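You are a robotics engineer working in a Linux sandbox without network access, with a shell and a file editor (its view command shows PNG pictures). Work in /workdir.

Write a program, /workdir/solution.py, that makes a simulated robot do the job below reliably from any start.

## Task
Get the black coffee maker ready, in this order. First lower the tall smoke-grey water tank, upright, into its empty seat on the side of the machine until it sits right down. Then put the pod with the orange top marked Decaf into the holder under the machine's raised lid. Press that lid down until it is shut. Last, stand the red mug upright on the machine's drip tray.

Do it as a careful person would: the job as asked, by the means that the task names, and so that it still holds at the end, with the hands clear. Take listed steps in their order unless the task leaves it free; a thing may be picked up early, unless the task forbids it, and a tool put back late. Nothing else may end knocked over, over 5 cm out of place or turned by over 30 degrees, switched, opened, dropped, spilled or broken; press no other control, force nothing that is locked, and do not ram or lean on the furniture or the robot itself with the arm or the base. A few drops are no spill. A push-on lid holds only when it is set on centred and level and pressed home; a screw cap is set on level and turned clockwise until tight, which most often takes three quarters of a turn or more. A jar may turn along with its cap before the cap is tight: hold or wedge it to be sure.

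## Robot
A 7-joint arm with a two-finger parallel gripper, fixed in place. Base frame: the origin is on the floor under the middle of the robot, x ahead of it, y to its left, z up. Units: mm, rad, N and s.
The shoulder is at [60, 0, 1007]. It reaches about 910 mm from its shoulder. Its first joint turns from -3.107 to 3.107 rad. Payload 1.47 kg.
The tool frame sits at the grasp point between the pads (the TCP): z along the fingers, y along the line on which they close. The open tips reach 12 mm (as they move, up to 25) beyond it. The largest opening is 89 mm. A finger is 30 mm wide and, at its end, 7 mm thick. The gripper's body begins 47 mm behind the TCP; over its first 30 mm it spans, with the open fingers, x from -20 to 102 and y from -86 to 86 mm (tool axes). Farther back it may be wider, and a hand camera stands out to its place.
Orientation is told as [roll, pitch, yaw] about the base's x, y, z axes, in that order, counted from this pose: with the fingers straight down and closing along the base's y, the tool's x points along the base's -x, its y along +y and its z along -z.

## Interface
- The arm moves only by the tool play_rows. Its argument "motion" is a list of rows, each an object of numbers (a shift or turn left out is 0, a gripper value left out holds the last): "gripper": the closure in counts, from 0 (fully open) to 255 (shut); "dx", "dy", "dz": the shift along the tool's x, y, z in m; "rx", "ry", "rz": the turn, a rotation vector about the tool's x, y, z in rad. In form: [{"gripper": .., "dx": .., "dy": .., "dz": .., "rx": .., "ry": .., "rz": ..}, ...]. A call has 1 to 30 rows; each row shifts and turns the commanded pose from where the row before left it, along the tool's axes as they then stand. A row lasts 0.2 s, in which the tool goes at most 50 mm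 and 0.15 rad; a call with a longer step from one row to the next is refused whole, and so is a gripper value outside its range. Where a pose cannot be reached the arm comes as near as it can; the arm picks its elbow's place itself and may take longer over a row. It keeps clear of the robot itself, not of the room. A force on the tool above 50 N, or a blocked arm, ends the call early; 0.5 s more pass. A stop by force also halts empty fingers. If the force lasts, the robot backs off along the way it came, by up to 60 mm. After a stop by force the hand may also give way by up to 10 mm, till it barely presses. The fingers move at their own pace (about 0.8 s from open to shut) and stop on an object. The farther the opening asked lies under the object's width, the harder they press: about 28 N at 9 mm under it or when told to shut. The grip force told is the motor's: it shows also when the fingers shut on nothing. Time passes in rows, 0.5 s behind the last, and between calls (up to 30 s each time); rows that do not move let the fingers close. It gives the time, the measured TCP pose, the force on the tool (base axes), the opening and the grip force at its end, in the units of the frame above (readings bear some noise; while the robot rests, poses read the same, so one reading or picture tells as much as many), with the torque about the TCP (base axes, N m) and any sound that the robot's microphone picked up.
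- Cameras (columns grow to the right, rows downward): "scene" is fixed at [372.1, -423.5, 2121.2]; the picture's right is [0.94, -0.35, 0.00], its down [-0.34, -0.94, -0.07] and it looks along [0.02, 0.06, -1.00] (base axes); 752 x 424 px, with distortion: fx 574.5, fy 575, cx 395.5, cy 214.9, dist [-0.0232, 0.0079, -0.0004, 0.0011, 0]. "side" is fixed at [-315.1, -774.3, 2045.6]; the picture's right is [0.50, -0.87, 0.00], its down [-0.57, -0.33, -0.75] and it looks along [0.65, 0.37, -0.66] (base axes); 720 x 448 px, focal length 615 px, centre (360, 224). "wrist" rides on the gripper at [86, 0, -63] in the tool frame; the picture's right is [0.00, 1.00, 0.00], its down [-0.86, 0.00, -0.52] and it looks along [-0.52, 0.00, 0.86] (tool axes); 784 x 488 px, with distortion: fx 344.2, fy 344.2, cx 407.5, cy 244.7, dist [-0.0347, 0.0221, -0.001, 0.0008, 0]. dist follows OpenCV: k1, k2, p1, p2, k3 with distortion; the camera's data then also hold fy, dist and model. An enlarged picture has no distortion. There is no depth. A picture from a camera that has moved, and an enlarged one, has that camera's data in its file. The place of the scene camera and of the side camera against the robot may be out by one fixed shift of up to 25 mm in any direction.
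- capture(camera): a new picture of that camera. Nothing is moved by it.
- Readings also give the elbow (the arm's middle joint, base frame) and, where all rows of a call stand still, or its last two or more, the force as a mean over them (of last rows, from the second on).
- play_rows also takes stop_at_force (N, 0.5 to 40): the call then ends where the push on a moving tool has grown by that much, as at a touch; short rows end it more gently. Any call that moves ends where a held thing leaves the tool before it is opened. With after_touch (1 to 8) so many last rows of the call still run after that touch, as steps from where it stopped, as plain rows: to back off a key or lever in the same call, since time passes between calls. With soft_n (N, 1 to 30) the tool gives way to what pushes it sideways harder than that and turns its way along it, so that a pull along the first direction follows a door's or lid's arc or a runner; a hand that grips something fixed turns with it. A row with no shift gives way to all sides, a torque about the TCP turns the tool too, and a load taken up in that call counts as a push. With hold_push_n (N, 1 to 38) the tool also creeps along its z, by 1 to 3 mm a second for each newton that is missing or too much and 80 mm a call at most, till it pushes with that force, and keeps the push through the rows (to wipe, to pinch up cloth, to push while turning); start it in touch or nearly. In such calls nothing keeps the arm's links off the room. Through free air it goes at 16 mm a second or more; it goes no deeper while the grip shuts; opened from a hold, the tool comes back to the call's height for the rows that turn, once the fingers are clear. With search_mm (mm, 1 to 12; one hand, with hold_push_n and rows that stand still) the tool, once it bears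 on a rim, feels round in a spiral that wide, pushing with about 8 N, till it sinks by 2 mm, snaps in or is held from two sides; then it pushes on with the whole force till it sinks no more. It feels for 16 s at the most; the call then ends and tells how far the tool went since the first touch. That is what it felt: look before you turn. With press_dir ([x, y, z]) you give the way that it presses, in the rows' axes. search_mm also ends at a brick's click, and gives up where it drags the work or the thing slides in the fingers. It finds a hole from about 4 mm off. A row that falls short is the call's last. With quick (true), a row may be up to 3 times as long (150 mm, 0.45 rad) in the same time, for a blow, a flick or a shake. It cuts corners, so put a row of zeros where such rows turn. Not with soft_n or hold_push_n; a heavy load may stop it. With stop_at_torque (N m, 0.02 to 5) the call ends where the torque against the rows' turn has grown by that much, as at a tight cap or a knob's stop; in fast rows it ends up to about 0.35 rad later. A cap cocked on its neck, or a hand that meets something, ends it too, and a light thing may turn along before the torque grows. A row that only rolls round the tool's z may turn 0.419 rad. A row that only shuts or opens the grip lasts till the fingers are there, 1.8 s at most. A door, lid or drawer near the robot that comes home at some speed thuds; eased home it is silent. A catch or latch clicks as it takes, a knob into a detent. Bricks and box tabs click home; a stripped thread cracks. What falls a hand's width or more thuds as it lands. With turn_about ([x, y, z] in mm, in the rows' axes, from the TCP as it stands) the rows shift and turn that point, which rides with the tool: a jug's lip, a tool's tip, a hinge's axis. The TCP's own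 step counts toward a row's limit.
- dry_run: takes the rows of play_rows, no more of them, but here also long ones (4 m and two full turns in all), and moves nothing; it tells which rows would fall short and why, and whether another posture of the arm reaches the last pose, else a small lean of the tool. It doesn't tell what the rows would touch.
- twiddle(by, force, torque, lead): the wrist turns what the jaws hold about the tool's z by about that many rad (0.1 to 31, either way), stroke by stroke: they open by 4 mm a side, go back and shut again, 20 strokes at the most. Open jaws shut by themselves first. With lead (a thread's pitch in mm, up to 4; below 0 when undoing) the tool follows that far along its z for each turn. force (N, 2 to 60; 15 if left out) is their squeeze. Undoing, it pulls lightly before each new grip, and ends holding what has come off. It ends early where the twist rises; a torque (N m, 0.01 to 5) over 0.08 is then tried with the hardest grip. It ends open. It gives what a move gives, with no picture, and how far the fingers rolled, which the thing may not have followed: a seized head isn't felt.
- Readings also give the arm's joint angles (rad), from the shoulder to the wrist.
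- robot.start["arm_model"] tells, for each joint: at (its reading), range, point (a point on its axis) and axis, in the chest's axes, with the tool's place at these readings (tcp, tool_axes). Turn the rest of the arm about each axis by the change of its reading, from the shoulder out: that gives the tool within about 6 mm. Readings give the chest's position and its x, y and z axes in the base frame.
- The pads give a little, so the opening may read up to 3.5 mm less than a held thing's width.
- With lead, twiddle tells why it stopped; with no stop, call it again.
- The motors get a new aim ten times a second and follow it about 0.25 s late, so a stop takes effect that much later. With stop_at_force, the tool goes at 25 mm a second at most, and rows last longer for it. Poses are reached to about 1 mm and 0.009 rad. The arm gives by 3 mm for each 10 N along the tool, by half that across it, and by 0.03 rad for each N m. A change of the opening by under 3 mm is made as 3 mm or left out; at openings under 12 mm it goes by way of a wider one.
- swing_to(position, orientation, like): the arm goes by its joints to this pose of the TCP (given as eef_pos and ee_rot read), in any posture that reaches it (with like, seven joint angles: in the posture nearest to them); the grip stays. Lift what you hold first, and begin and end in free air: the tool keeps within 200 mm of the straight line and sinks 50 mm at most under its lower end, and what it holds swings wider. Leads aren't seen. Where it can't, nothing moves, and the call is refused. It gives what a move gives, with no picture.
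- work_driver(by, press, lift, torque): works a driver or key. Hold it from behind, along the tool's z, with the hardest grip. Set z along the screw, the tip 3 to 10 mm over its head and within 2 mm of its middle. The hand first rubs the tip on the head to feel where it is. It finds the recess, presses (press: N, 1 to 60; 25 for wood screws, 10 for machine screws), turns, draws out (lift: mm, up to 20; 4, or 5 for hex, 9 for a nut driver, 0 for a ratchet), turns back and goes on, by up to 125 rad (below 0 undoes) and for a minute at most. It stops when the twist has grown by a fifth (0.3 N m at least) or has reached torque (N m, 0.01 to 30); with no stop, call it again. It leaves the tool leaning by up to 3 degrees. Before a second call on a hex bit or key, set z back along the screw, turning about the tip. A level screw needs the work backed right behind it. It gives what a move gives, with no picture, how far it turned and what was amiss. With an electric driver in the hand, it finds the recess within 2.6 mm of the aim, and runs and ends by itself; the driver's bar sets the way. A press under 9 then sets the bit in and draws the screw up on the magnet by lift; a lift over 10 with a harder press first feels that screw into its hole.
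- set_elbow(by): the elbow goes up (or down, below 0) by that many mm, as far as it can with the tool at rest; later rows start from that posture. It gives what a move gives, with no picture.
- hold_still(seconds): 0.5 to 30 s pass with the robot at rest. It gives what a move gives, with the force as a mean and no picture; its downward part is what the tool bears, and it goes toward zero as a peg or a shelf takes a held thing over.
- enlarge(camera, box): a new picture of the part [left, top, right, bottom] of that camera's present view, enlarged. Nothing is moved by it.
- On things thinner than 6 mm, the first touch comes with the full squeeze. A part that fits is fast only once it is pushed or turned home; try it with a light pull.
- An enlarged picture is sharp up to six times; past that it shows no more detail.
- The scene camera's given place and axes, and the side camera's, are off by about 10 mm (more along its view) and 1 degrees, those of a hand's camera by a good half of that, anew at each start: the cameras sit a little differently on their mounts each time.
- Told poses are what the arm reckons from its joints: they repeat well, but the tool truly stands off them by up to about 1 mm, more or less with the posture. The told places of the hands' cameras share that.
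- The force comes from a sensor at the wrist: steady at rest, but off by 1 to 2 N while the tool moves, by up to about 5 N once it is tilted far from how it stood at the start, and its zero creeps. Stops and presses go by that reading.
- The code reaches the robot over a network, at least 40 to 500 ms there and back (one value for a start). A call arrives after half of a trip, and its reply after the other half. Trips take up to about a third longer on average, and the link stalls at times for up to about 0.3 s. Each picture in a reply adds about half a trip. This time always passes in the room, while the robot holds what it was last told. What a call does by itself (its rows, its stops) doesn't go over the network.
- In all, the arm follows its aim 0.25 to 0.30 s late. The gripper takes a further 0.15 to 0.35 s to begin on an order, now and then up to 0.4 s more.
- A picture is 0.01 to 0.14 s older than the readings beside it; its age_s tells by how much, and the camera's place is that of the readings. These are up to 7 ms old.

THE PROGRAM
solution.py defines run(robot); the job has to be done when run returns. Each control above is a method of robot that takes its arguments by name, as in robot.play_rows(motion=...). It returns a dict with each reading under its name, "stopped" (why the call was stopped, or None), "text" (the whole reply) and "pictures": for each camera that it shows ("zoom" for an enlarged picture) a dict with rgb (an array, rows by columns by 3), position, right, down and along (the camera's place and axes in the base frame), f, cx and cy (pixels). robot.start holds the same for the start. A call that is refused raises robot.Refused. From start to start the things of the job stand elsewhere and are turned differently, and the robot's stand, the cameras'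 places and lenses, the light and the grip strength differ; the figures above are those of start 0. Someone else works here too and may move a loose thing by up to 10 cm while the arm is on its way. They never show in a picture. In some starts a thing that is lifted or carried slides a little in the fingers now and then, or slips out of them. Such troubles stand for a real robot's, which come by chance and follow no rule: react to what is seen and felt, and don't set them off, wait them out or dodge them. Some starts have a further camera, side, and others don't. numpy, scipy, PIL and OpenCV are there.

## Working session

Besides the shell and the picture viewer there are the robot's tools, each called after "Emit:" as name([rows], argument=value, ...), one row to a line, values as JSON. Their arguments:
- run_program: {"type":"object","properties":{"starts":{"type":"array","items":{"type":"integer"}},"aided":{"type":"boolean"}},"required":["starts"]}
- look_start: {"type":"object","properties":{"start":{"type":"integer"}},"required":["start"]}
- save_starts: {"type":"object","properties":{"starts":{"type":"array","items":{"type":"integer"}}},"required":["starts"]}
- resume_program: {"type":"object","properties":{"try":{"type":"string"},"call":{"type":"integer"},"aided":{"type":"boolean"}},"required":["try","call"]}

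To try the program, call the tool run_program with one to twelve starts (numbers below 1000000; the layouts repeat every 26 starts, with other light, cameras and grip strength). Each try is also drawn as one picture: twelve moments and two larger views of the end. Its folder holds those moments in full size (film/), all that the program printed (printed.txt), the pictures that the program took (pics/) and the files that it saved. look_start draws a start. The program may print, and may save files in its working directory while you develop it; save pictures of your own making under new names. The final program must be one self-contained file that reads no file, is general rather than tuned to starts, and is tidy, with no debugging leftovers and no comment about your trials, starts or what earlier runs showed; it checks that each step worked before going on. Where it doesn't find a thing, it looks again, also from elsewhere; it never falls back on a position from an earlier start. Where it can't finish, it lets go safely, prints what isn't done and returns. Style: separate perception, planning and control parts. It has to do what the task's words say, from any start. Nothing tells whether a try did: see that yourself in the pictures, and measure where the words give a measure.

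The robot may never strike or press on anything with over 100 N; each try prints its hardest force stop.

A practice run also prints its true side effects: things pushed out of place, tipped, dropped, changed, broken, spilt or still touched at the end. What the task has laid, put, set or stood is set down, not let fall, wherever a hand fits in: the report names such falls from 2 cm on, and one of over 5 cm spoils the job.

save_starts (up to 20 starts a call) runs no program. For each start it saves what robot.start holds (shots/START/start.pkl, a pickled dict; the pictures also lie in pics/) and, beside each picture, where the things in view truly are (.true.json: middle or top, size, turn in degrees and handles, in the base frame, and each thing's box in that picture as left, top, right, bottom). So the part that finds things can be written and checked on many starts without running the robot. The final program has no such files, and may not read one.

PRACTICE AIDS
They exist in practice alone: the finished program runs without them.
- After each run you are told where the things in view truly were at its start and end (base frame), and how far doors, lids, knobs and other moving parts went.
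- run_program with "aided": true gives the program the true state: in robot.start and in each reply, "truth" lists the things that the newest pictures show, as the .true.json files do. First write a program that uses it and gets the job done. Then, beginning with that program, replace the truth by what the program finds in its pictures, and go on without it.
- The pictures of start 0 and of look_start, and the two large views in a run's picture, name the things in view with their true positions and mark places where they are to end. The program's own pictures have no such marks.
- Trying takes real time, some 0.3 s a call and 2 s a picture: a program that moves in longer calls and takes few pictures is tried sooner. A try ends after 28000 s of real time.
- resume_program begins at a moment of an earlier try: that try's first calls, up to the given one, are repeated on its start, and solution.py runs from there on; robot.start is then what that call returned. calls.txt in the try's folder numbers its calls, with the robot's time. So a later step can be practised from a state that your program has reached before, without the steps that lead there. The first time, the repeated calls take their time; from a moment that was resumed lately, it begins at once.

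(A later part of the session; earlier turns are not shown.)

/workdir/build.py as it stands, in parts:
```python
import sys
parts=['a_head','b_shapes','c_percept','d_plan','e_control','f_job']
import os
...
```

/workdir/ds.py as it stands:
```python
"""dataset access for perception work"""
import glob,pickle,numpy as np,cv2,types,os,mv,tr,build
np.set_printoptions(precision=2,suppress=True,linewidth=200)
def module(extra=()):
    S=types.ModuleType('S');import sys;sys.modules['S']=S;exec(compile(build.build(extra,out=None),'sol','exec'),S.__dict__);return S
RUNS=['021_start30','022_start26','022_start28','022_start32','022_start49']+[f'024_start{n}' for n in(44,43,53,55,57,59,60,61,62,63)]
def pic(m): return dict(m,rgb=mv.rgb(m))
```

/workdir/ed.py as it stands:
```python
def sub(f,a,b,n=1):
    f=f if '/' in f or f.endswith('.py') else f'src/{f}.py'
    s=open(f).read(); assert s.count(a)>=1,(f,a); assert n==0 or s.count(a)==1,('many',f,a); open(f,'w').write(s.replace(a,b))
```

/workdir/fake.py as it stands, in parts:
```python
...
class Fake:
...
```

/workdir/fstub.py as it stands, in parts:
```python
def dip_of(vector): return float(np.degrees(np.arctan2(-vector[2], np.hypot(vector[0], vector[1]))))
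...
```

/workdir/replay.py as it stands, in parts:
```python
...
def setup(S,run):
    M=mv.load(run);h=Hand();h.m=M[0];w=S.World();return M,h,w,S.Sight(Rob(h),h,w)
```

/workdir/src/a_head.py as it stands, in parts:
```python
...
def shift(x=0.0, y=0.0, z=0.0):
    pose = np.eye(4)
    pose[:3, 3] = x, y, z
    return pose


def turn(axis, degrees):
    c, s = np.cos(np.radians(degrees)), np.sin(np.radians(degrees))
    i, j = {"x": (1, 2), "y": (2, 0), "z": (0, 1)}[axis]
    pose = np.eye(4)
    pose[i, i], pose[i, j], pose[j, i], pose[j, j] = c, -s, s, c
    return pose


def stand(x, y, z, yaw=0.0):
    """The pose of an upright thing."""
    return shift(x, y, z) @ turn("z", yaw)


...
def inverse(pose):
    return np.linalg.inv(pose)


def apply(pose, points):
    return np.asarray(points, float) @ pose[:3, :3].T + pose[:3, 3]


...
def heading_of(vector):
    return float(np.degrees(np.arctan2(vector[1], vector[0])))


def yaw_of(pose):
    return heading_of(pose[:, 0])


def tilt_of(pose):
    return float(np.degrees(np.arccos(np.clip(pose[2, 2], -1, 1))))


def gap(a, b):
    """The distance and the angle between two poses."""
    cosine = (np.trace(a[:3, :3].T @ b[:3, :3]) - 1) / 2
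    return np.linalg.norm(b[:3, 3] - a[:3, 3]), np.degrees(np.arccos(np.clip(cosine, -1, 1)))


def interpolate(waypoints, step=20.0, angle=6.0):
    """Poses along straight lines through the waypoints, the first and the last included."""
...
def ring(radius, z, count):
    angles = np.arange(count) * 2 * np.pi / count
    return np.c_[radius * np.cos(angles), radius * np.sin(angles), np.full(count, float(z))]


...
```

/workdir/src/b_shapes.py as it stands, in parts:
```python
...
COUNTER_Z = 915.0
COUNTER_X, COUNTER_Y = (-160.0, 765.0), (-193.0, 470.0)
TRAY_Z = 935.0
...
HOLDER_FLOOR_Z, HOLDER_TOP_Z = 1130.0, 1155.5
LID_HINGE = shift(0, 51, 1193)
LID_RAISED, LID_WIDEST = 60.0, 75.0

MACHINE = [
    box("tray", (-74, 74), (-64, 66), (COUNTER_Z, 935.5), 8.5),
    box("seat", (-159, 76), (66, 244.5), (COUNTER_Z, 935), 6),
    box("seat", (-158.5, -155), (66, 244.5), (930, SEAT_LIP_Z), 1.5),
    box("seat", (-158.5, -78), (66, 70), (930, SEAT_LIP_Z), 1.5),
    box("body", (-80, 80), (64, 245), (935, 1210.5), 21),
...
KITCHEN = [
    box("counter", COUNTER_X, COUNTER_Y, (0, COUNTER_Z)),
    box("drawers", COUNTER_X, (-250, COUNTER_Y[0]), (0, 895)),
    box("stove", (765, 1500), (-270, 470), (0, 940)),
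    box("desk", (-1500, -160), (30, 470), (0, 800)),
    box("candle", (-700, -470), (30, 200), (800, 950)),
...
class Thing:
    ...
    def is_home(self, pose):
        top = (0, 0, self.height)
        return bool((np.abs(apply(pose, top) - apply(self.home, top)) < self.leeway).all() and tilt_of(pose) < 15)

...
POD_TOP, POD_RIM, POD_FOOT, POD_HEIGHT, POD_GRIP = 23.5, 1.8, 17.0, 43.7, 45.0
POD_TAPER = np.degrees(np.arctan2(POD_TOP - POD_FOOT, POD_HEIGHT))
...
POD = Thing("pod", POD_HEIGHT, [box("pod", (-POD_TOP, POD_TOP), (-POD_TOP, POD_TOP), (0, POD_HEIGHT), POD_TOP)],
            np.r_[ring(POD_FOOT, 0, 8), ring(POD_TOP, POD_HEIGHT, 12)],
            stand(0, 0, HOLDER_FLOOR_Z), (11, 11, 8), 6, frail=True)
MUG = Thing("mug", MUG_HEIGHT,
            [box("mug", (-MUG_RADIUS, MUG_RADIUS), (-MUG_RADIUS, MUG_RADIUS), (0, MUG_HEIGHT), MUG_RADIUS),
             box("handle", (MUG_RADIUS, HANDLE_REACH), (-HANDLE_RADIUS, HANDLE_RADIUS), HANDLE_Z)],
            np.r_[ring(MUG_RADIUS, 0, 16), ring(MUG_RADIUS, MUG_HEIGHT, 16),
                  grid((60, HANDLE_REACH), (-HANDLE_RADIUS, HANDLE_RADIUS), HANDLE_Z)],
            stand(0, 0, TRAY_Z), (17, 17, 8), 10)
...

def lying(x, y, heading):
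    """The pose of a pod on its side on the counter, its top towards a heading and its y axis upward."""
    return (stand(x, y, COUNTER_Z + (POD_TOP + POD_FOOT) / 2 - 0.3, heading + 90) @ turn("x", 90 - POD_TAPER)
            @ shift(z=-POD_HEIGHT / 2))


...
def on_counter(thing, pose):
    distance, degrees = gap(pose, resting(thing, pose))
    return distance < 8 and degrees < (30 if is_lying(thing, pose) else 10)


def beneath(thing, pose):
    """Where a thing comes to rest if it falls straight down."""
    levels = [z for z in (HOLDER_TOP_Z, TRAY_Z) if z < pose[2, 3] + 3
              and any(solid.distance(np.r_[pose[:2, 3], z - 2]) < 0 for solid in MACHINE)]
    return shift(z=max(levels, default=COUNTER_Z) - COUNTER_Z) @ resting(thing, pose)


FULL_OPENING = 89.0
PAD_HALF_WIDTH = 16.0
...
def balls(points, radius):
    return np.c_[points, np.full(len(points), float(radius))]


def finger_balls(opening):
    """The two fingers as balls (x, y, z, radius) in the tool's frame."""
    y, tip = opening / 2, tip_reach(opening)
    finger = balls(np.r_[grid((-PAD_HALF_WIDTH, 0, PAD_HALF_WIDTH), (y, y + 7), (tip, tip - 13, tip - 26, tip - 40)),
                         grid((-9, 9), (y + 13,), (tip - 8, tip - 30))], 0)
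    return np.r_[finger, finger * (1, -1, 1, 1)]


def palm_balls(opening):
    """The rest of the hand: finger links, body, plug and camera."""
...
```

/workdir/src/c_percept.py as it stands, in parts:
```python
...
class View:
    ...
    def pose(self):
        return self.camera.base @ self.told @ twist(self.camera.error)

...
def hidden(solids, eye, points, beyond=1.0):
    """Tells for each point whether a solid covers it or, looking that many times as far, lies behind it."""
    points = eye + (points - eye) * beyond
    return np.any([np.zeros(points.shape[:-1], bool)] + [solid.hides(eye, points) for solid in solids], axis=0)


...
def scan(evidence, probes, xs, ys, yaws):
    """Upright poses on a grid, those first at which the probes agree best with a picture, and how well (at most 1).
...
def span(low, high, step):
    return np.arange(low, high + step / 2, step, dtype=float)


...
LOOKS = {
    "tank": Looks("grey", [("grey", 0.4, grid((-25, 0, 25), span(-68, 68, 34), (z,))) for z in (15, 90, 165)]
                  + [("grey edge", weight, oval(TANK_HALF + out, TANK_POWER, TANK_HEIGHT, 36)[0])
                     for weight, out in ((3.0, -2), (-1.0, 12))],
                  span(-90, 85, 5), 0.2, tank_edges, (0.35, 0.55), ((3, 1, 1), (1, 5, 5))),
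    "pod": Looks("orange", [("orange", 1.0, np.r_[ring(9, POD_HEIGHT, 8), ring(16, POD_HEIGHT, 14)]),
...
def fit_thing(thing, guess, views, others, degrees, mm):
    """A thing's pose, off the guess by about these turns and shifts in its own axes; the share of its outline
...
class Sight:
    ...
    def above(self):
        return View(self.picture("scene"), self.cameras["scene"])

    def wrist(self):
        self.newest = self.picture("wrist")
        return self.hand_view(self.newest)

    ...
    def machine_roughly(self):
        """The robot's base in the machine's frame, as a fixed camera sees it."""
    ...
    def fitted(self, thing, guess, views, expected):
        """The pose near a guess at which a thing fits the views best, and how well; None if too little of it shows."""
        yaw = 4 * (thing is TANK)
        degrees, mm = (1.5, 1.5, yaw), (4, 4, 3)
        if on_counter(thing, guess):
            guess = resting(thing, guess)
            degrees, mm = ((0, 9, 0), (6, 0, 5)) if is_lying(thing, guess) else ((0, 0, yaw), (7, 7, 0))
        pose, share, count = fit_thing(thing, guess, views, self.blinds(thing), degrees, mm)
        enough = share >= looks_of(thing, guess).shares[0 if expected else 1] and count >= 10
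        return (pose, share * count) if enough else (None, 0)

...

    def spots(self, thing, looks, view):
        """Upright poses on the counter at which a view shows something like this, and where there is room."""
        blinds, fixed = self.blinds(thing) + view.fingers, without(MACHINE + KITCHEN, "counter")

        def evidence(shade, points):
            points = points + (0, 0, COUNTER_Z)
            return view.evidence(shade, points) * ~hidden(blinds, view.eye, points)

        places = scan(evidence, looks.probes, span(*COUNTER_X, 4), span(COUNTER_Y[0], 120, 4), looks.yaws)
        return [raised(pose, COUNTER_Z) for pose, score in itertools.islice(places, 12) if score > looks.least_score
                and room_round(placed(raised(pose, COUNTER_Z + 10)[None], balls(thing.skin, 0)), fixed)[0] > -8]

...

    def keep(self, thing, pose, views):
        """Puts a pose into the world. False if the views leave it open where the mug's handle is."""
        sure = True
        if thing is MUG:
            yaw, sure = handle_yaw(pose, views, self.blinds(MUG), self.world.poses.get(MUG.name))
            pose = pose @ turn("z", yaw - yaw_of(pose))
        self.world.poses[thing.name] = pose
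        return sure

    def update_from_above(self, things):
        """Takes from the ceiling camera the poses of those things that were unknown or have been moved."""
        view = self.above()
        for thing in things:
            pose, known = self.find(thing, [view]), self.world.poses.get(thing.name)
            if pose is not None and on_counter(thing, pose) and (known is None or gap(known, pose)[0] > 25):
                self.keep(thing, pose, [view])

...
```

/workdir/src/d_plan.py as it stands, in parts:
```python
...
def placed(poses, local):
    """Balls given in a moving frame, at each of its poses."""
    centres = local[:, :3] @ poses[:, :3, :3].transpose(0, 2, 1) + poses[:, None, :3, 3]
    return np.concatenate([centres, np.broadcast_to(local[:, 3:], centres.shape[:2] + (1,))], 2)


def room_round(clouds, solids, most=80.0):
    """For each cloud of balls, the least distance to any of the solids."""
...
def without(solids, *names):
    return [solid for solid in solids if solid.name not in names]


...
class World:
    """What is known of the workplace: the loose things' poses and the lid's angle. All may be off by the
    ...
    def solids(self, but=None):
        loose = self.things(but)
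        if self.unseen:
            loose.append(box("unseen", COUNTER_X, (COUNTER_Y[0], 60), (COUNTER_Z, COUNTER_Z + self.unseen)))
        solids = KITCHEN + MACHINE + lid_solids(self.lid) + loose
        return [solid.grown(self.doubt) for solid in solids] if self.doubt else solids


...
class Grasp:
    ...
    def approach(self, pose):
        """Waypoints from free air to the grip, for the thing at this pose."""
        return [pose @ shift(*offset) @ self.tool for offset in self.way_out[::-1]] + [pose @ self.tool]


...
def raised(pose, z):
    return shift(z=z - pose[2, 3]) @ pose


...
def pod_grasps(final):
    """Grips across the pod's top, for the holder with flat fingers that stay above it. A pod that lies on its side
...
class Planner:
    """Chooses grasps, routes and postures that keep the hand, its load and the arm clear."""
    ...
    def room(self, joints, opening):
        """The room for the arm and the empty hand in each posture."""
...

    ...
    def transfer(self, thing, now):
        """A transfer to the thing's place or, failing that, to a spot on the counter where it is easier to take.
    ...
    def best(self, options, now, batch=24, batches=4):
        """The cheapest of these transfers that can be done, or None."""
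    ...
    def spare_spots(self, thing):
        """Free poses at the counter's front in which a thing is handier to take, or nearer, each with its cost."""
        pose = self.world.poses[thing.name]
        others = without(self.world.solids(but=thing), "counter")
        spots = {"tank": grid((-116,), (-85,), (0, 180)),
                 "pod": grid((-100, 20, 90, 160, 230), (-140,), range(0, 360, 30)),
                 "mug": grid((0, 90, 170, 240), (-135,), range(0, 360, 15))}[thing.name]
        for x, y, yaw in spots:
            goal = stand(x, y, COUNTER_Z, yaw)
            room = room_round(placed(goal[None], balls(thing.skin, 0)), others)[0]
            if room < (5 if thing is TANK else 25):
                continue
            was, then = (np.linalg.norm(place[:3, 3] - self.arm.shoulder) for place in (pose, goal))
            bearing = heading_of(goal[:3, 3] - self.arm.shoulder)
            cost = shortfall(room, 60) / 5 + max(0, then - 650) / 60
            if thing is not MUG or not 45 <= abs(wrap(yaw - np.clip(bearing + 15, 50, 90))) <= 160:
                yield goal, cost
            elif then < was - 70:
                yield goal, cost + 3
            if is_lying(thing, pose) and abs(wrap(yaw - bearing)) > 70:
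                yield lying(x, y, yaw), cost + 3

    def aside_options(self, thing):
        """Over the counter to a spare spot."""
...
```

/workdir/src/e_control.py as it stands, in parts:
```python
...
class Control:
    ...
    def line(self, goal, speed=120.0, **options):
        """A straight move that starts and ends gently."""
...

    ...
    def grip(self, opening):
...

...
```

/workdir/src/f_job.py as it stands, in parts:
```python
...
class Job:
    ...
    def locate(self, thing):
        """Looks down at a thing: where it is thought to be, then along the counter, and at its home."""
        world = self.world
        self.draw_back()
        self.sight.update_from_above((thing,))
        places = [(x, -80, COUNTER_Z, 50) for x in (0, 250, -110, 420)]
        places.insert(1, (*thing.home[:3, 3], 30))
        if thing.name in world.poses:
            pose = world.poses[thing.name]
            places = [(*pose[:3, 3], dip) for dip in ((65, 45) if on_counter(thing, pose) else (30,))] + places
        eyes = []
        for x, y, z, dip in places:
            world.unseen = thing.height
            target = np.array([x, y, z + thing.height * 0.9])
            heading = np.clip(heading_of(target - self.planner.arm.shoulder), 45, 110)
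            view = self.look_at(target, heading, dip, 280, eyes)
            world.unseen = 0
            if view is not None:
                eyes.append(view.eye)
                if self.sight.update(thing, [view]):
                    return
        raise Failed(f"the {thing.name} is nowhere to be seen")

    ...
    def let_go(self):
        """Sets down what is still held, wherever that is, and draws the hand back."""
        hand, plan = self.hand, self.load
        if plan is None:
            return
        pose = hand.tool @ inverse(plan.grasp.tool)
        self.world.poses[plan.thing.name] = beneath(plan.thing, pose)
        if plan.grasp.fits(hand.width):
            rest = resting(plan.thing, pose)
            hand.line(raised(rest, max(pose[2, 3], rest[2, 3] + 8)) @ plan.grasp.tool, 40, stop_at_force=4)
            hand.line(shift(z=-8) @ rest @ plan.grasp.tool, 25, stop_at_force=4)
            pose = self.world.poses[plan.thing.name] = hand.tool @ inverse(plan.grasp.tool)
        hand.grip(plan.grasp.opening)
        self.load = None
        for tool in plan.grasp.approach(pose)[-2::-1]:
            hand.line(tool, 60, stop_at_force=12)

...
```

View /workdir/v/m.png

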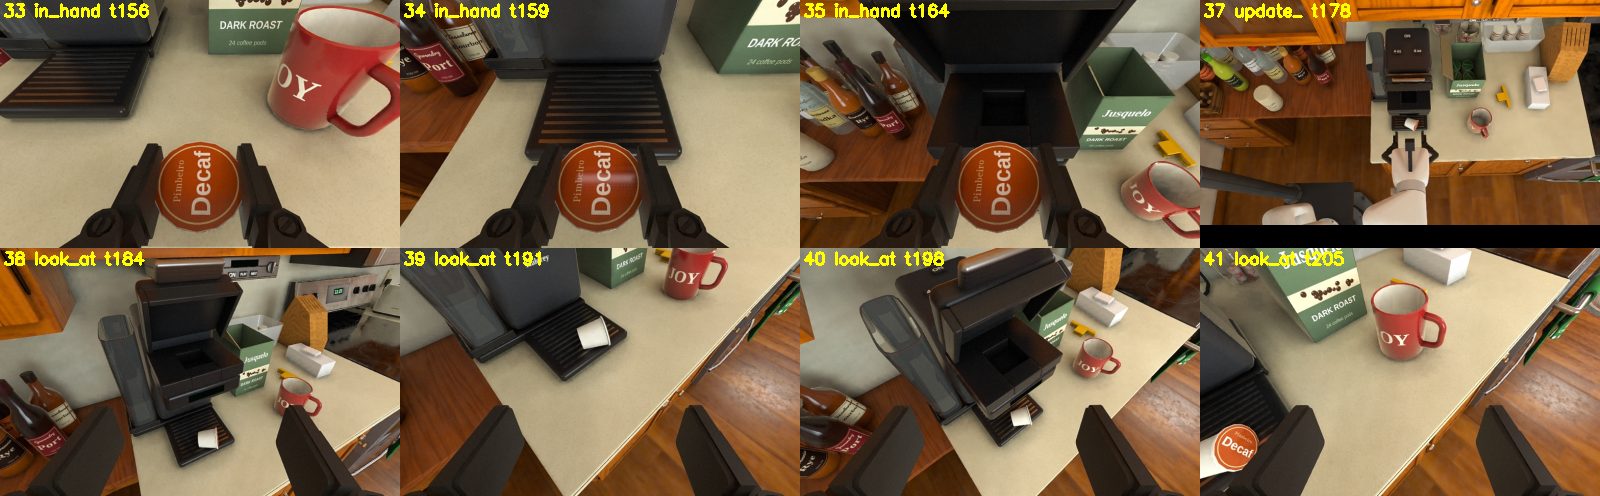

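```bash
cd /workdir && grep -n "on_counter\|resting\|beneath\|lying(" src/*.py | cut -c1-150; cat > x.py <<'E'
from ed import sub
s=open('src/b_shapes.py').read()
a=s.index('def lying(x, y, heading):');b=s.index('FULL_OPENING = 89.0')
s=s[:a]+'''def lying(x, y, z, heading):
    """The pose of a pod on its side at a spot, its top towards a heading and its y axis upward."""
    return (stand(x, y, z + (POD_TOP + POD_FOOT) / 2 - 0.3, heading + 90) @ turn("x", 90 - POD_TAPER)
            @ shift(z=-POD_HEIGHT / 2))


def is_lying(thing, pose):
    return thing is POD and tilt_of(pose) > 45


def level_under(point):
    """The height of the surface straight under a point."""
    levels = [z for z in (HOLDER_TOP_Z, TRAY_Z) if z < point[2]
              and any(solid.distance(np.r_[point[:2], z - 2]) < 0 for solid in MACHINE)]
    return max(levels, default=COUNTER_Z)


def resting(thing, pose):
    """The pose at rest, right under this one, that is most like it."""
    middle = apply(pose, (0, 0, thing.height / 2))
    if is_lying(thing, pose):
        return lying(*middle[:2], level_under(middle), heading_of(pose[:, 2]))
    return stand(*pose[:2, 3], level_under(middle), yaw_of(pose))


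def rests_away_from_home(thing, pose):
    distance, degrees = gap(pose, resting(thing, pose))
    return distance < 8 and degrees < (30 if is_lying(thing, pose) else 10) and not thing.is_home(pose)


'''+s[b:]
open('src/b_shapes.py','w').write(s)
sub('b_shapes','''LID_RAISED, LID_WIDEST = 60.0, 75.0
''','''LID_RAISED, LID_WIDEST = 60.0, 75.0
SURFACES = [(COUNTER_X, (COUNTER_Y[0], 120.0), COUNTER_Z), ((-72.0, 72.0), (-62.0, 50.0), TRAY_Z)]
''')
sub('c_percept','        if on_counter(thing, guess):','        if rests_away_from_home(thing, guess):')
sub('c_percept','if pose is not None and on_counter(thing, pose) and (known is None or gap(known, pose)[0] > 25):','if pose is not None and rests_away_from_home(thing, pose) and (known is None or gap(known, pose)[0] > 25):')
s=open('src/c_percept.py').read()
a=s.index('    def spots(self');b=s.index('    def keep(self')
s=s[:a]+'''    def spots(self, thing, looks, view, most):
        """The likeliest upright poses on each surface at which a view shows something like this and there is room."""
        blinds, fixed = self.blinds(thing) + view.fingers, without(MACHINE + KITCHEN, "counter")
        for xs, ys, z in SURFACES:
            def evidence(shade, points):
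                points = points + (0, 0, z)
                return view.evidence(shade, points) * ~hidden(blinds, view.eye, points)

            places = itertools.islice(scan(evidence, looks.probes, span(*xs, 4), span(*ys, 4), looks.yaws), 12)
            yield from [raised(pose, z) for pose, score in places if score > looks.least_score and
                        room_round(placed(raised(pose, z + 10)[None], balls(thing.skin, 0)), fixed)[0] > -8][:most]

    def find(self, thing, views):
        """Seeks a thing at its home, on the counter and on the tray; the pod, if it stands nowhere, on its side too."""
        fits = [self.fitted(thing, guess, [view], False)
                for view in views for guess in [*self.spots(thing, LOOKS[thing.name], view, 12), thing.home]]
        if thing is POD and all(pose is None for pose, _ in fits):
            fits += [self.fitted(POD, lying(*spot[:3, 3], heading), [view], False) for view in views
                     for spot in self.spots(POD, LOOKS["lying pod"], view, 2) for heading in range(0, 360, 20)]
        return max(fits, key=lambda entry: entry[1])[0]

'''+s[b:]
open('src/c_percept.py','w').write(s)
sub('d_plan','yield lying(x, y, yaw), cost + 3','yield lying(x, y, COUNTER_Z, yaw), cost + 3')
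sub('f_job','''            places = [(*pose[:3, 3], dip) for dip in ((65, 45) if on_counter(thing, pose) else (30,))] + places
''','''            on_counter = level_under(pose[:3, 3] + (0, 0, 10)) == COUNTER_Z
            places = [(*pose[:3, 3], dip) for dip in ((65, 45) if on_counter else (30,))] + places
''')
sub('f_job','''        self.world.poses[plan.thing.name] = beneath(plan.thing, pose)
        if plan.grasp.fits(hand.width):
            rest = resting(plan.thing, pose)
''','''        rest = self.world.poses[plan.thing.name] = resting(plan.thing, pose)
        if plan.grasp.fits(hand.width):
''')
sub('f_job','hand.line(shift(z=-8) @ rest @ plan.grasp.tool, 25, stop_at_force=4)','hand.line(shift(z=-30) @ rest @ plan.grasp.tool, 25, stop_at_force=4)')
E
PYTHONPATH=$PYTHONPATH:/workdir python3 x.py; grep -n "on_counter\|beneath\|lying(" fake.py fstub.py dev.py | cut -c1-120
cat > r5.py <<'E'
import ds,mv,numpy as np,replay,sys,time
np.set_printoptions(precision=1,suppress=True,linewidth=200)
S=ds.module()
M,h,w,s=replay.setup(S,'036_start141')
h.m=M[0];s.machine_roughly()
for i in range(36,44):
    m=M[i];h.m=m;h.base=m['base'];w.poses=dict(m['W']);w.lid=m['lid'];t=time.time()
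    if m['cam']=='wrist': s.cameras['wrist'].base=m['base'];s.cameras['wrist'].error=m['err'];v=s.wrist()
    else: v=s.above()
    p=s.find(S.POD,[v])
    print(i,m['cam'],None if p is None else (S.apply(p,(0,0,22)),round(S.heading_of(p[:,2])),round(S.tilt_of(p))),round(time.time()-t,1))
E
OMP_NUM_THREADS=1 python3 r5.py
```

```text
src/b_shapes.py:108:def lying(x, y, heading):
src/b_shapes.py:114:def is_lying(thing, pose):
src/b_shapes.py:118:def resting(thing, pose):
src/b_shapes.py:120:    if is_lying(thing, pose):
src/b_shapes.py:121:        return lying(*apply(pose, (0, 0, POD_HEIGHT / 2))[:2], heading_of(pose[:, 2]))
src/b_shapes.py:125:def on_counter(thing, pose):
src/b_shapes.py:126:    distance, degrees = gap(pose, resting(thing, pose))
src/b_shapes.py:127:    return distance < 8 and degrees < (30 if is_lying(thing, pose) else 10)
src/b_shapes.py:130:def beneath(thing, pose):
src/b_shapes.py:134:    return shift(z=max(levels, default=COUNTER_Z) - COUNTER_Z) @ resting(thing, pose)
src/c_percept.py:381:    return LOOKS["lying pod" if is_lying(thing, pose) else thing.name]
src/c_percept.py:534:        if on_counter(thing, guess):
src/c_percept.py:535:            guess = resting(thing, guess)
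src/c_percept.py:536:            degrees, mm = ((0, 9, 0), (6, 0, 5)) if is_lying(thing, guess) else ((0, 0, yaw), (7, 7, 0))
src/c_percept.py:561:            fits += [self.fitted(POD, lying(*spot[:2, 3], heading), [view], False) for view in views
src/c_percept.py:579:            if pose is not None and on_counter(thing, pose) and (known is None or gap(known, pose)[0] > 25):
src/d_plan.py:514:        below = shift(z=3) @ resting(thing, pose)
src/d_plan.py:657:            if is_lying(thing, pose) and abs(wrap(yaw - bearing)) > 70:
src/d_plan.py:658:                yield lying(x, y, yaw), cost + 3
src/d_plan.py:671:                if (across < 75 or is_lying(thing, goal)) and max(distance, degrees) > 20 and self.arm.reaches(tool):
src/f_job.py:144:            places = [(*pose[:3, 3], dip) for dip in ((65, 45) if on_counter(thing, pose) else (30,))] + places
src/f_job.py:283:        self.world.poses[plan.thing.name] = beneath(plan.thing, pose)
src/f_job.py:285:            rest = resting(plan.thing, pose)
36 scene (array([  6.9, -45.2, 957.4]), -27, 82) 1.1
37 scene (array([  7. , -45.2, 957.4]), -27, 82) 1.1
38 wrist (array([  7.2, -43.9, 955.1]), -26, 82) 1.3
39 wrist (array([  6.5, -46.6, 957.2]), -28, 82) 0.9
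40 wrist (array([  8.2, -43.8, 953.9]), -27, 82) 1.1
41 wrist None 0.8
42 wrist (array([  7. , -47.2, 955.2]), -33, 82) 0.8
43 wrist None 0.9
```

```bash
cd /workdir && cat > q1.py <<'E'
import sys,time,ds,numpy as np,fake,io,contextlib
S=ds.module(['fstub.py'])
rng=np.random.default_rng(int(sys.argv[1]));tally={};mode=sys.argv[3] if len(sys.argv)>3 else 'counter'
for k in range(int(sys.argv[2])):
    n=int(rng.integers(26));f=fake.Fake(S,n);m=S.inverse(f.M)
    while 1:
        if mode=='counter': P=S.lying(rng.uniform(-140,280),rng.uniform(-170,-40),915,rng.uniform(-180,180))
        elif mode=='front': P=S.lying(rng.uniform(-100,100),rng.uniform(-170,-70),915,rng.uniform(-180,180))
        elif mode=='tray': P=S.lying(rng.uniform(-55,55),rng.uniform(-50,35),935,rng.uniform(-180,180))
        else: P=S.stand(rng.uniform(-55,55),rng.uniform(-50,35),935,rng.uniform(-180,180))
        w=S.World(dict(tank=S.SEAT,mug=m@f.P['mug']),62)
        if S.room_round(S.placed((S.shift(z=4)@P)[None],S.balls(S.POD.skin,0)),S.without(w.solids(),'counter'))[0]>1: break
    w.poses['pod']=P;pl=S.Planner(f.marm,w);out=[];t=time.time()
    for i in range(6):
        with contextlib.redirect_stdout(io.StringIO()): b=pl.transfer(S.POD,f.q)
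        if b is None: out.append('NONE');break
        g=b.route[0]@b.grasp.tool;out.append(f'{"mug" if b.thing is S.MUG else ""}{"" if b.final else "*"}{b.grasp.kind}{b.cost:.0f}/{S.dip_of(g[:,2]):.0f}')
        if b.final: break
        w.poses[b.thing.name]=b.route[-1]
    else: out.append('NONE')
    key=out[-1]=='NONE' and 'none' or len(out);tally[key]=tally.get(key,0)+1
    if key=='none' or key>3: print(n,S.apply(P,(0,0,22))[:2].round(),round(S.heading_of(P[:,2])),' '.join(out))
print(mode,tally)
E
export OMP_NUM_THREADS=1; (python3 q1.py 1 40 tray > /tmp/a.txt & (python3 q1.py 2 12 up; python3 q1.py 2 30 front) > /tmp/b.txt; wait); cat /tmp/a.txt /tmp/b.txt | cut -c1-150
```

```text
13 [-21. -14.] 118 NONE
6 [  5. -48.] 91 NONE
10 [  4. -22.] 104 NONE
3 [ -5. -39.] -35 NONE
7 [-33. -28.] 90 NONE
1 [-2. 33.] 166 NONE
4 [14. 16.] 41 NONE
20 [-51.  -5.] -15 NONE
23 [-48.   5.] 127 NONE
5 [-26.  21.] 3 NONE
5 [40. 24.] -10 NONE
18 [15. 18.] 167 mug*body4/14 NONE
23 [-2. 26.] -28 NONE
3 [ 10. -48.] 62 mug*body7/14 mug*body4/14 mug*body4/14 mug*body4/14 mug*body3/14 mug*body3/8 NONE
11 [36. 25.] 58 NONE
21 [-14. -23.] 69 NONE
4 [ -9. -41.] 48 *ends19/25 NONE
19 [25.  6.] -25 NONE
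9 [40.  4.] 112 mug*handle4/20 NONE
6 [-14. -14.] 59 NONE
14 [10. 22.] 82 NONE
2 [-21.  -1.] 170 NONE
22 [32. 15.] 35 NONE
20 [46.  9.] 0 NONE
tray {2: 15, 'none': 24, 3: 1}
21 [-22.  19.] 0 NONE
6 [11. 12.] 0 NONE
22 [-25.   6.] 0 NONE
24 [15. 32.] 0 mug*body4/14 NONE
15 [43. 16.] 0 mug*brim8/45 mug*brim4/45 mug*brim4/45 mug*brim4/45 mug*brim4/45 mug*brim4/45 NONE
2 [20. 22.] 0 NONE
11 [2. 0.] 0 NONE
10 [-7. 26.] 0 NONE
up {'none': 8, 1: 4}
15 [ 23. -87.] -1 *ends18/44 NONE
front {1: 16, 2: 9, 3: 4, 'none': 1}
```

```bash
cd /workdir && cat > x.py <<'E'
from ed import sub
sub('d_plan','''    for heading, dip in itertools.product(range(0, 360, 15), (15, 18, 21) if final else (22, 30, 45, 65, 85)):
        way_out = [(10, 12), (70, 45), (130, 65)] if dip < 40 else [(5, 30), (25, 75), (50, 130)]
''','''    for heading, dip in itertools.product(range(0, 360, 15), (15, 18, 21) if final else (9, 22, 30, 45, 65, 85)):
        way_out = ([(10, 3), (70, 12), (130, 40)] if dip < 10 else [(10, 12), (70, 45), (130, 65)] if dip < 40
                   else [(5, 30), (25, 75), (50, 130)])
''')
sub('d_plan','''((-48, -28, -8, 20, 45, 65), (-8, 15, 40))''','''((-48, -28, -8, 20, 45, 62, 72), (-86, -76, -55, -8, 15, 40))''')
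sub('d_plan','''itertools.product((90, -90), (25, 45, 65, 85, 105)):''','''itertools.product((90, -90), (10, 17, 25, 45, 65, 85, 105)):''')
sub('d_plan','''[(0, back / 3, 0) - back * grip[:3, 2] for back in (35, 60)]''','''[-back * grip[:3, 2] for back in (35, 60)]''')
E
PYTHONPATH=$PYTHONPATH:/workdir python3 x.py; cat > q7.py <<'E'
import sys,time,ds,numpy as np,fake
S=ds.module(['fstub.py'])
f=fake.Fake(S,13);w=S.World(dict(tank=S.SEAT),62);pl=S.Planner(f.marm,w)
def why(g,P):
    path=S.interpolate(g.approach(P),step=15);o=[]
    for nm,B in (('f',S.finger_balls(g.opening)),('p',S.palm_balls(g.opening))):
        o.append(min((S.room_round(S.placed(path,B),[s]).min(),s.name+nm) for s in w.solids()))
    r,n=min(o);return f'{r:.0f}{n}'
for y in (-40,0,30):
  for h in (0,45,90,-90,-45,None):
    P=S.stand(0,y,935) if h is None else S.lying(0,y,935,h);out=[]
    for g in S.pod_grasps(False):
        T=P@g.tool;hd=S.heading_of(T[:,2]);d=S.dip_of(T[:,2])
        if abs(hd-90)<(5 if h is None else 55) and 0<d<32 and T[2,0]>.7 and (g.kind=='top')==(h is None): out.append(f'{g.kind[0]}{hd:.0f}/{d:.0f}:{why(g,P)}')
    print(y,h,*out)
E
python3 q7.py
```

```text
-40 0 e89/10:6trayf e87/17:7trayf e86/25:7trayf
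-40 45 e134/10:6trayf e132/17:7trayf e131/25:8trayf
-40 90
-40 -90
-40 -45 e44/10:6trayf e42/17:6headp e41/25:-6headp
-40 None t90/9:17counterp t90/22:19headp t90/30:2headp
0 0 e89/10:6trayf e87/17:4headp e86/25:-7headp
0 45 e134/10:6trayf e132/17:-1headp e131/25:-14headp
0 90
0 -90
0 -45 e44/10:0headp e42/17:-9headp e41/25:-17headp
0 None t90/9:13headp t90/22:-11headp t90/30:-18headp
30 0 e89/10:0headp e87/17:-9headp e86/25:-18headp
30 45 e134/10:-7trayp e132/17:-14headp e131/25:-18headp
30 90
30 -90
30 -45 e44/10:-5trayp e42/17:-12headp e41/25:-17headp
30 None t90/9:-6headp t90/22:-17headp t90/30:-19headp
```

```bash
cd /workdir && cat > x.py <<'E'
from ed import sub
sub('d_plan','''    upright, rolled = ((12, 18), ()) if final else ((-48, -28, -8, 20, 45, 62, 72), (-86, -76, -55, -8, 15, 40))
''','''    upright, rolled = ((12, 18), ()) if final else ((-88, -78, -65, -48, -28, -8, 20, 45, 65), (-8, 15, 40, 62, 72))
''')
E
PYTHONPATH=$PYTHONPATH:/workdir python3 x.py; python3 q7.py | grep "90 \|90$" | grep -v None; export OMP_NUM_THREADS=1; (python3 q1.py 1 40 tray > /tmp/a.txt & (python3 q1.py 2 12 up; python3 q1.py 3 24 tray) > /tmp/b.txt; wait); cat /tmp/a.txt /tmp/b.txt | cut -c1-120
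```

```text
-40 90 s90/4:-9counterp s90/17:5trayf
-40 -90 s90/26:5trayf
0 90 s90/4:-9counterp s90/17:-1headp
0 -90 s90/26:1headp
30 90 s90/4:-9counterp s90/17:-7headp
30 -90 s90/26:-15headp
1 [-2. 33.] 166 NONE
4 [14. 16.] 41 NONE
5 [-26.  21.] 3 NONE
5 [40. 24.] -10 NONE
18 [15. 18.] 167 mug*body4/14 NONE
23 [-2. 26.] -28 NONE
3 [ 10. -48.] 62 *side20/17 *ends13/80 *ends13/80 side14/86
11 [36. 25.] 58 NONE
21 [-14. -23.] 69 NONE
19 [25.  6.] -25 NONE
9 [40.  4.] 112 mug*handle4/20 NONE
6 [-14. -14.] 59 NONE
14 [10. 22.] 82 NONE
22 [32. 15.] 35 NONE
tray {2: 23, 3: 3, 'none': 13, 4: 1}
21 [-22.  19.] 0 NONE
6 [11. 12.] 0 NONE
24 [15. 32.] 0 mug*body4/14 NONE
15 [43. 16.] 0 mug*brim8/45 mug*brim4/45 mug*brim4/45 mug*brim4/45 mug*brim4/45 mug*brim4/45 NONE
2 [20. 22.] 0 NONE
10 [-7. 26.] 0 NONE
up {'none': 6, 2: 2, 1: 4}
21 [-29.  18.] 30 NONE
4 [ 50. -26.] 53 NONE
25 [  9. -10.] 98 NONE
15 [-22.  13.] 80 NONE
16 [-31.  21.] 57 NONE
0 [ 35. -13.] 93 mug*brim4/45 mug*brim4/45 mug*brim4/45 mug*brim4/45 mug*brim4/45 mug*brim4/45 NONE
14 [-35.  14.] 91 NONE
14 [12. 33.] 103 NONE
tray {'none': 8, 2: 14, 3: 2}
```

```bash
cd /workdir && cat > x.py <<'E'
from ed import sub
sub('d_plan','''((-88, -78, -65, -48, -28, -8, 20, 45, 65), (-8, 15, 40, 62, 72))''','''((-71, -64, -48, -28, -8, 20, 45, 65), (-8, 15, 40, 62, 77, 88))''')
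sub('d_plan','''            return self.best(self.aside_options(MUG), now)
''','''            return self.best((option for option in self.aside_options(MUG)
                              if gap(option.route[-1], poses[thing.name])[0] > 210), now)
''')
E
PYTHONPATH=$PYTHONPATH:/workdir python3 x.py; export OMP_NUM_THREADS=1; (python3 q1.py 1 40 tray > /tmp/a.txt & python3 q1.py 3 30 counter > /tmp/b.txt; wait); cat /tmp/a.txt /tmp/b.txt | cut -c1-100
cat > r6.py <<'E'
import ds,mv,numpy as np,replay,sys,glob,os
np.set_printoptions(precision=0,suppress=True,linewidth=200)
S=ds.module();n=bad=0
for d in sorted(glob.glob('runs/03[56]*'))[int(sys.argv[1])::2]:
    if '141' in d: continue
    M,h,w,s=replay.setup(S,os.path.basename(d));h.m=M[0];s.machine_roughly()
    for i,m in enumerate(M):
        if m['tag'] not in('look_at','update_from_above') or i<6 or 'pod' not in m['W'] or m['W']['pod'][2,3]<1100: continue
        h.m=m;h.base=m['base'];w.poses=dict(m['W']);w.lid=m['lid']
        if m['cam']=='wrist': s.cameras['wrist'].base=m['base'];s.cameras['wrist'].error=m['err'];v=s.wrist()
        else: v=s.above()
        p=s.find(S.POD,[v]);n+=1
        if p is not None and p[2,3]<1100: bad+=1;print(d[5:],i,m['cam'],S.apply(p,(0,0,22)),round(S.tilt_of(p)))
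print('pictures',n,'false',bad)
E
(python3 r6.py 0 > /tmp/a.txt & python3 r6.py 1 > /tmp/b.txt; wait); cat /tmp/a.txt /tmp/b.txt | tail -30
```

```text
13 [-21. -14.] 118 *side22/11 *ends13/80 *side11/74 top11/83
1 [-2. 33.] 166 NONE
4 [14. 16.] 41 NONE
5 [-26.  21.] 3 NONE
5 [40. 24.] -10 NONE
18 [15. 18.] 167 mug*body5/14 NONE
23 [-2. 26.] -28 NONE
3 [ 10. -48.] 62 *side20/18 *ends13/80 *ends13/80 side14/86
11 [36. 25.] 58 NONE
21 [-14. -23.] 69 *side28/11 *side11/74 *side10/74 side15/86
4 [ -9. -41.] 48 *ends18/25 NONE
19 [25.  6.] -25 NONE
9 [40.  4.] 112 mug*handle4/30 NONE
14 [10. 22.] 82 NONE
22 [32. 15.] 35 NONE
tray {2: 21, 4: 3, 3: 4, 'none': 12}
24 [ 98. -50.] -106 NONE
25 [115. -44.] 103 NONE
2 [ 141. -102.] 20 *side16/54 *ends13/80 *ends13/80 side14/86
12 [ 242. -119.] -54 mug*body7/14 *ends19/44 *ends23/44 *ends15/64 *side13/58 top10/21
counter {2: 12, 1: 14, 'none': 2, 4: 1, 6: 1}
035_start121 49 wrist [ 352. -182.  933.] 82
035_start123 32 wrist [ 438. -185.  934.] 82
035_start125 32 wrist [ 753. -202.  936.] 82
035_start127 51 scene [ 131. -200.  935.] 82
035_start127 52 scene [ 134. -193.  935.] 82
035_start129 30 scene [ 25. -29. 957.] 82
035_start129 31 scene [ 50. -29. 957.] 82
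035_start129 41 scene [ 47. -28. 956.] 82
035_start129 42 scene [ 56. -28. 956.] 82
035_start131 30 scene [ 49. -45. 954.] 82
035_start131 31 scene [  88. -199.  935.] 82
036_start135 47 scene [-178.   40.  935.] 82
036_start137 32 wrist [ 269. -187.  934.] 82
036_start139 32 wrist [ 226. -207.  937.] 82
pictures 51 false 14
035_start128 32 wrist [-167.   18.  937.] 82
036_start134 30 scene [-118. -113.  936.] 82
036_start134 31 scene [-118. -113.  936.] 82
pictures 48 false 3
```

```bash
cd /workdir && cat > r7.py <<'E'
import ds,mv,numpy as np,replay,sys,glob,os
np.set_printoptions(precision=0,suppress=True,linewidth=200)
S=ds.module()
F={'035_start121':[49],'035_start123':[32],'035_start125':[32],'035_start127':[51,52],'035_start129':[30,31,41],'035_start131':[30,31],'036_start135':[47],'036_start137':[32],'036_start139':[32],'035_start128':[32],'036_start134':[30]}
T={'036_start141':[36,38,39,40,42],'032_start117':[24,26,27],'033_start117':[1,2,3,4,5,7,13],'029_start65':[1,2,3,4,5]}
for d,idx in (F,T)[int(sys.argv[1])].items():
    M,h,w,s=replay.setup(S,d);h.m=M[0];s.machine_roughly()
    for i in idx:
        m=M[i];h.m=m;h.base=m['base'];w.poses=dict(m['W']);w.lid=m['lid']
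        if m['cam']=='wrist': s.cameras['wrist'].base=m['base'];s.cameras['wrist'].error=m['err'];v=s.wrist()
        else: v=s.above()
        p=s.find(S.POD,[v])
        if p is None or S.tilt_of(p)<45: print(d[4:],i,'-');continue
        _,sh,c=S.fit_thing(S.POD,p,[v],s.blinds(S.POD),(0,2,0),(1,0,1))
        pts=S.apply(p,np.r_[S.ring(11,6,10),S.ring(11,16,10),S.ring(11,26,10)])[None]
        print(d[4:],i,m['cam'],S.apply(p,(0,0,22)),f'share {sh:.2f} n {c} white {v.evidence("white",pts).mean():.2f} orange {v.evidence("orange",pts).mean():.2f}')
E
export OMP_NUM_THREADS=1; (python3 r7.py 0 > /tmp/a.txt & python3 r7.py 1 > /tmp/b.txt; wait); cat /tmp/a.txt; echo; cat /tmp/b.txt
```

```text
start121 49 wrist [ 352. -182.  933.] share 0.85 n 22 white -1.00 orange -0.98
start123 32 wrist [ 438. -185.  934.] share 0.72 n 21 white -0.89 orange -0.94
start125 32 wrist [ 753. -202.  936.] share 0.26 n 9 white 0.04 orange -0.87
start127 51 scene [ 131. -200.  935.] share 0.59 n 13 white -0.67 orange -0.78
start127 52 scene [ 134. -193.  935.] share 0.56 n 14 white -0.66 orange -0.89
start129 30 scene [ 25. -29. 957.] share 0.86 n 12 white -0.88 orange -0.70
start129 31 scene [ 50. -29. 957.] share 0.93 n 13 white -0.97 orange -0.68
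start129 41 scene [ 47. -28. 956.] share 0.93 n 13 white -1.00 orange -0.74
start131 30 scene [ 49. -45. 954.] share 0.83 n 10 white -1.00 orange -0.94
start131 31 scene [  88. -199.  935.] share 0.54 n 15 white -1.00 orange -1.00
start135 47 scene [-178.   40.  935.] share 0.58 n 19 white -1.00 orange 0.95
start137 32 wrist [ 269. -187.  934.] share 0.63 n 19 white -1.00 orange -0.02
start139 32 wrist [ 226. -207.  937.] share 0.65 n 20 white -0.87 orange -0.27
start128 32 wrist [-167.   18.  937.] share 0.67 n 14 white -1.00 orange 0.33
start134 30 scene [-118. -113.  936.] share 0.61 n 20 white -1.00 orange -1.00

start141 36 scene [  7. -45. 957.] share 0.97 n 31 white 0.48 orange -1.00
start141 38 wrist [  7. -44. 955.] share 0.98 n 46 white 0.90 orange -1.00
start141 39 wrist [  6. -47. 957.] share 0.98 n 65 white 1.00 orange -1.00
start141 40 wrist [  8. -44. 954.] share 1.00 n 47 white 0.59 orange -1.00
start141 42 wrist [  7. -47. 955.] share 0.70 n 35 white 1.00 orange -1.00
start117 24 scene [   8. -100.  934.] share 0.97 n 32 white 0.75 orange -1.00
start117 26 wrist [  7. -98. 936.] share 0.92 n 60 white 1.00 orange -1.00
start117 27 wrist [  7. -97. 935.] share 1.00 n 64 white 1.00 orange -1.00
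start117 1 scene [   8. -101.  934.] share 0.88 n 29 white 0.78 orange -1.00
start117 2 wrist [ -9. -92. 935.] share 0.84 n 32 white 0.92 orange -1.00
start117 3 -
start117 4 wrist [  7. -96. 936.] share 0.86 n 38 white 0.92 orange -1.00
start117 5 wrist [  8. -96. 935.] share 0.86 n 38 white 0.96 orange -1.00
start117 7 scene [   8. -101.  934.] share 1.00 n 33 white 0.78 orange -1.00
start117 13 wrist [  7. -98. 936.] share 0.87 n 53 white 0.36 orange -0.67
start65 1 scene [101. -96. 935.] share 1.00 n 32 white 1.00 orange -1.00
start65 2 wrist [ 93. -85. 935.] share 1.00 n 38 white 1.00 orange -1.00
start65 3 wrist [ 99. -89. 935.] share 0.98 n 46 white 0.98 orange -1.00
start65 4 wrist [101. -89. 935.] share 0.80 n 33 white 1.00 orange -1.00
start65 5 wrist [ 99. -88. 934.] share 0.98 n 41 white 1.00 orange -1.00
```

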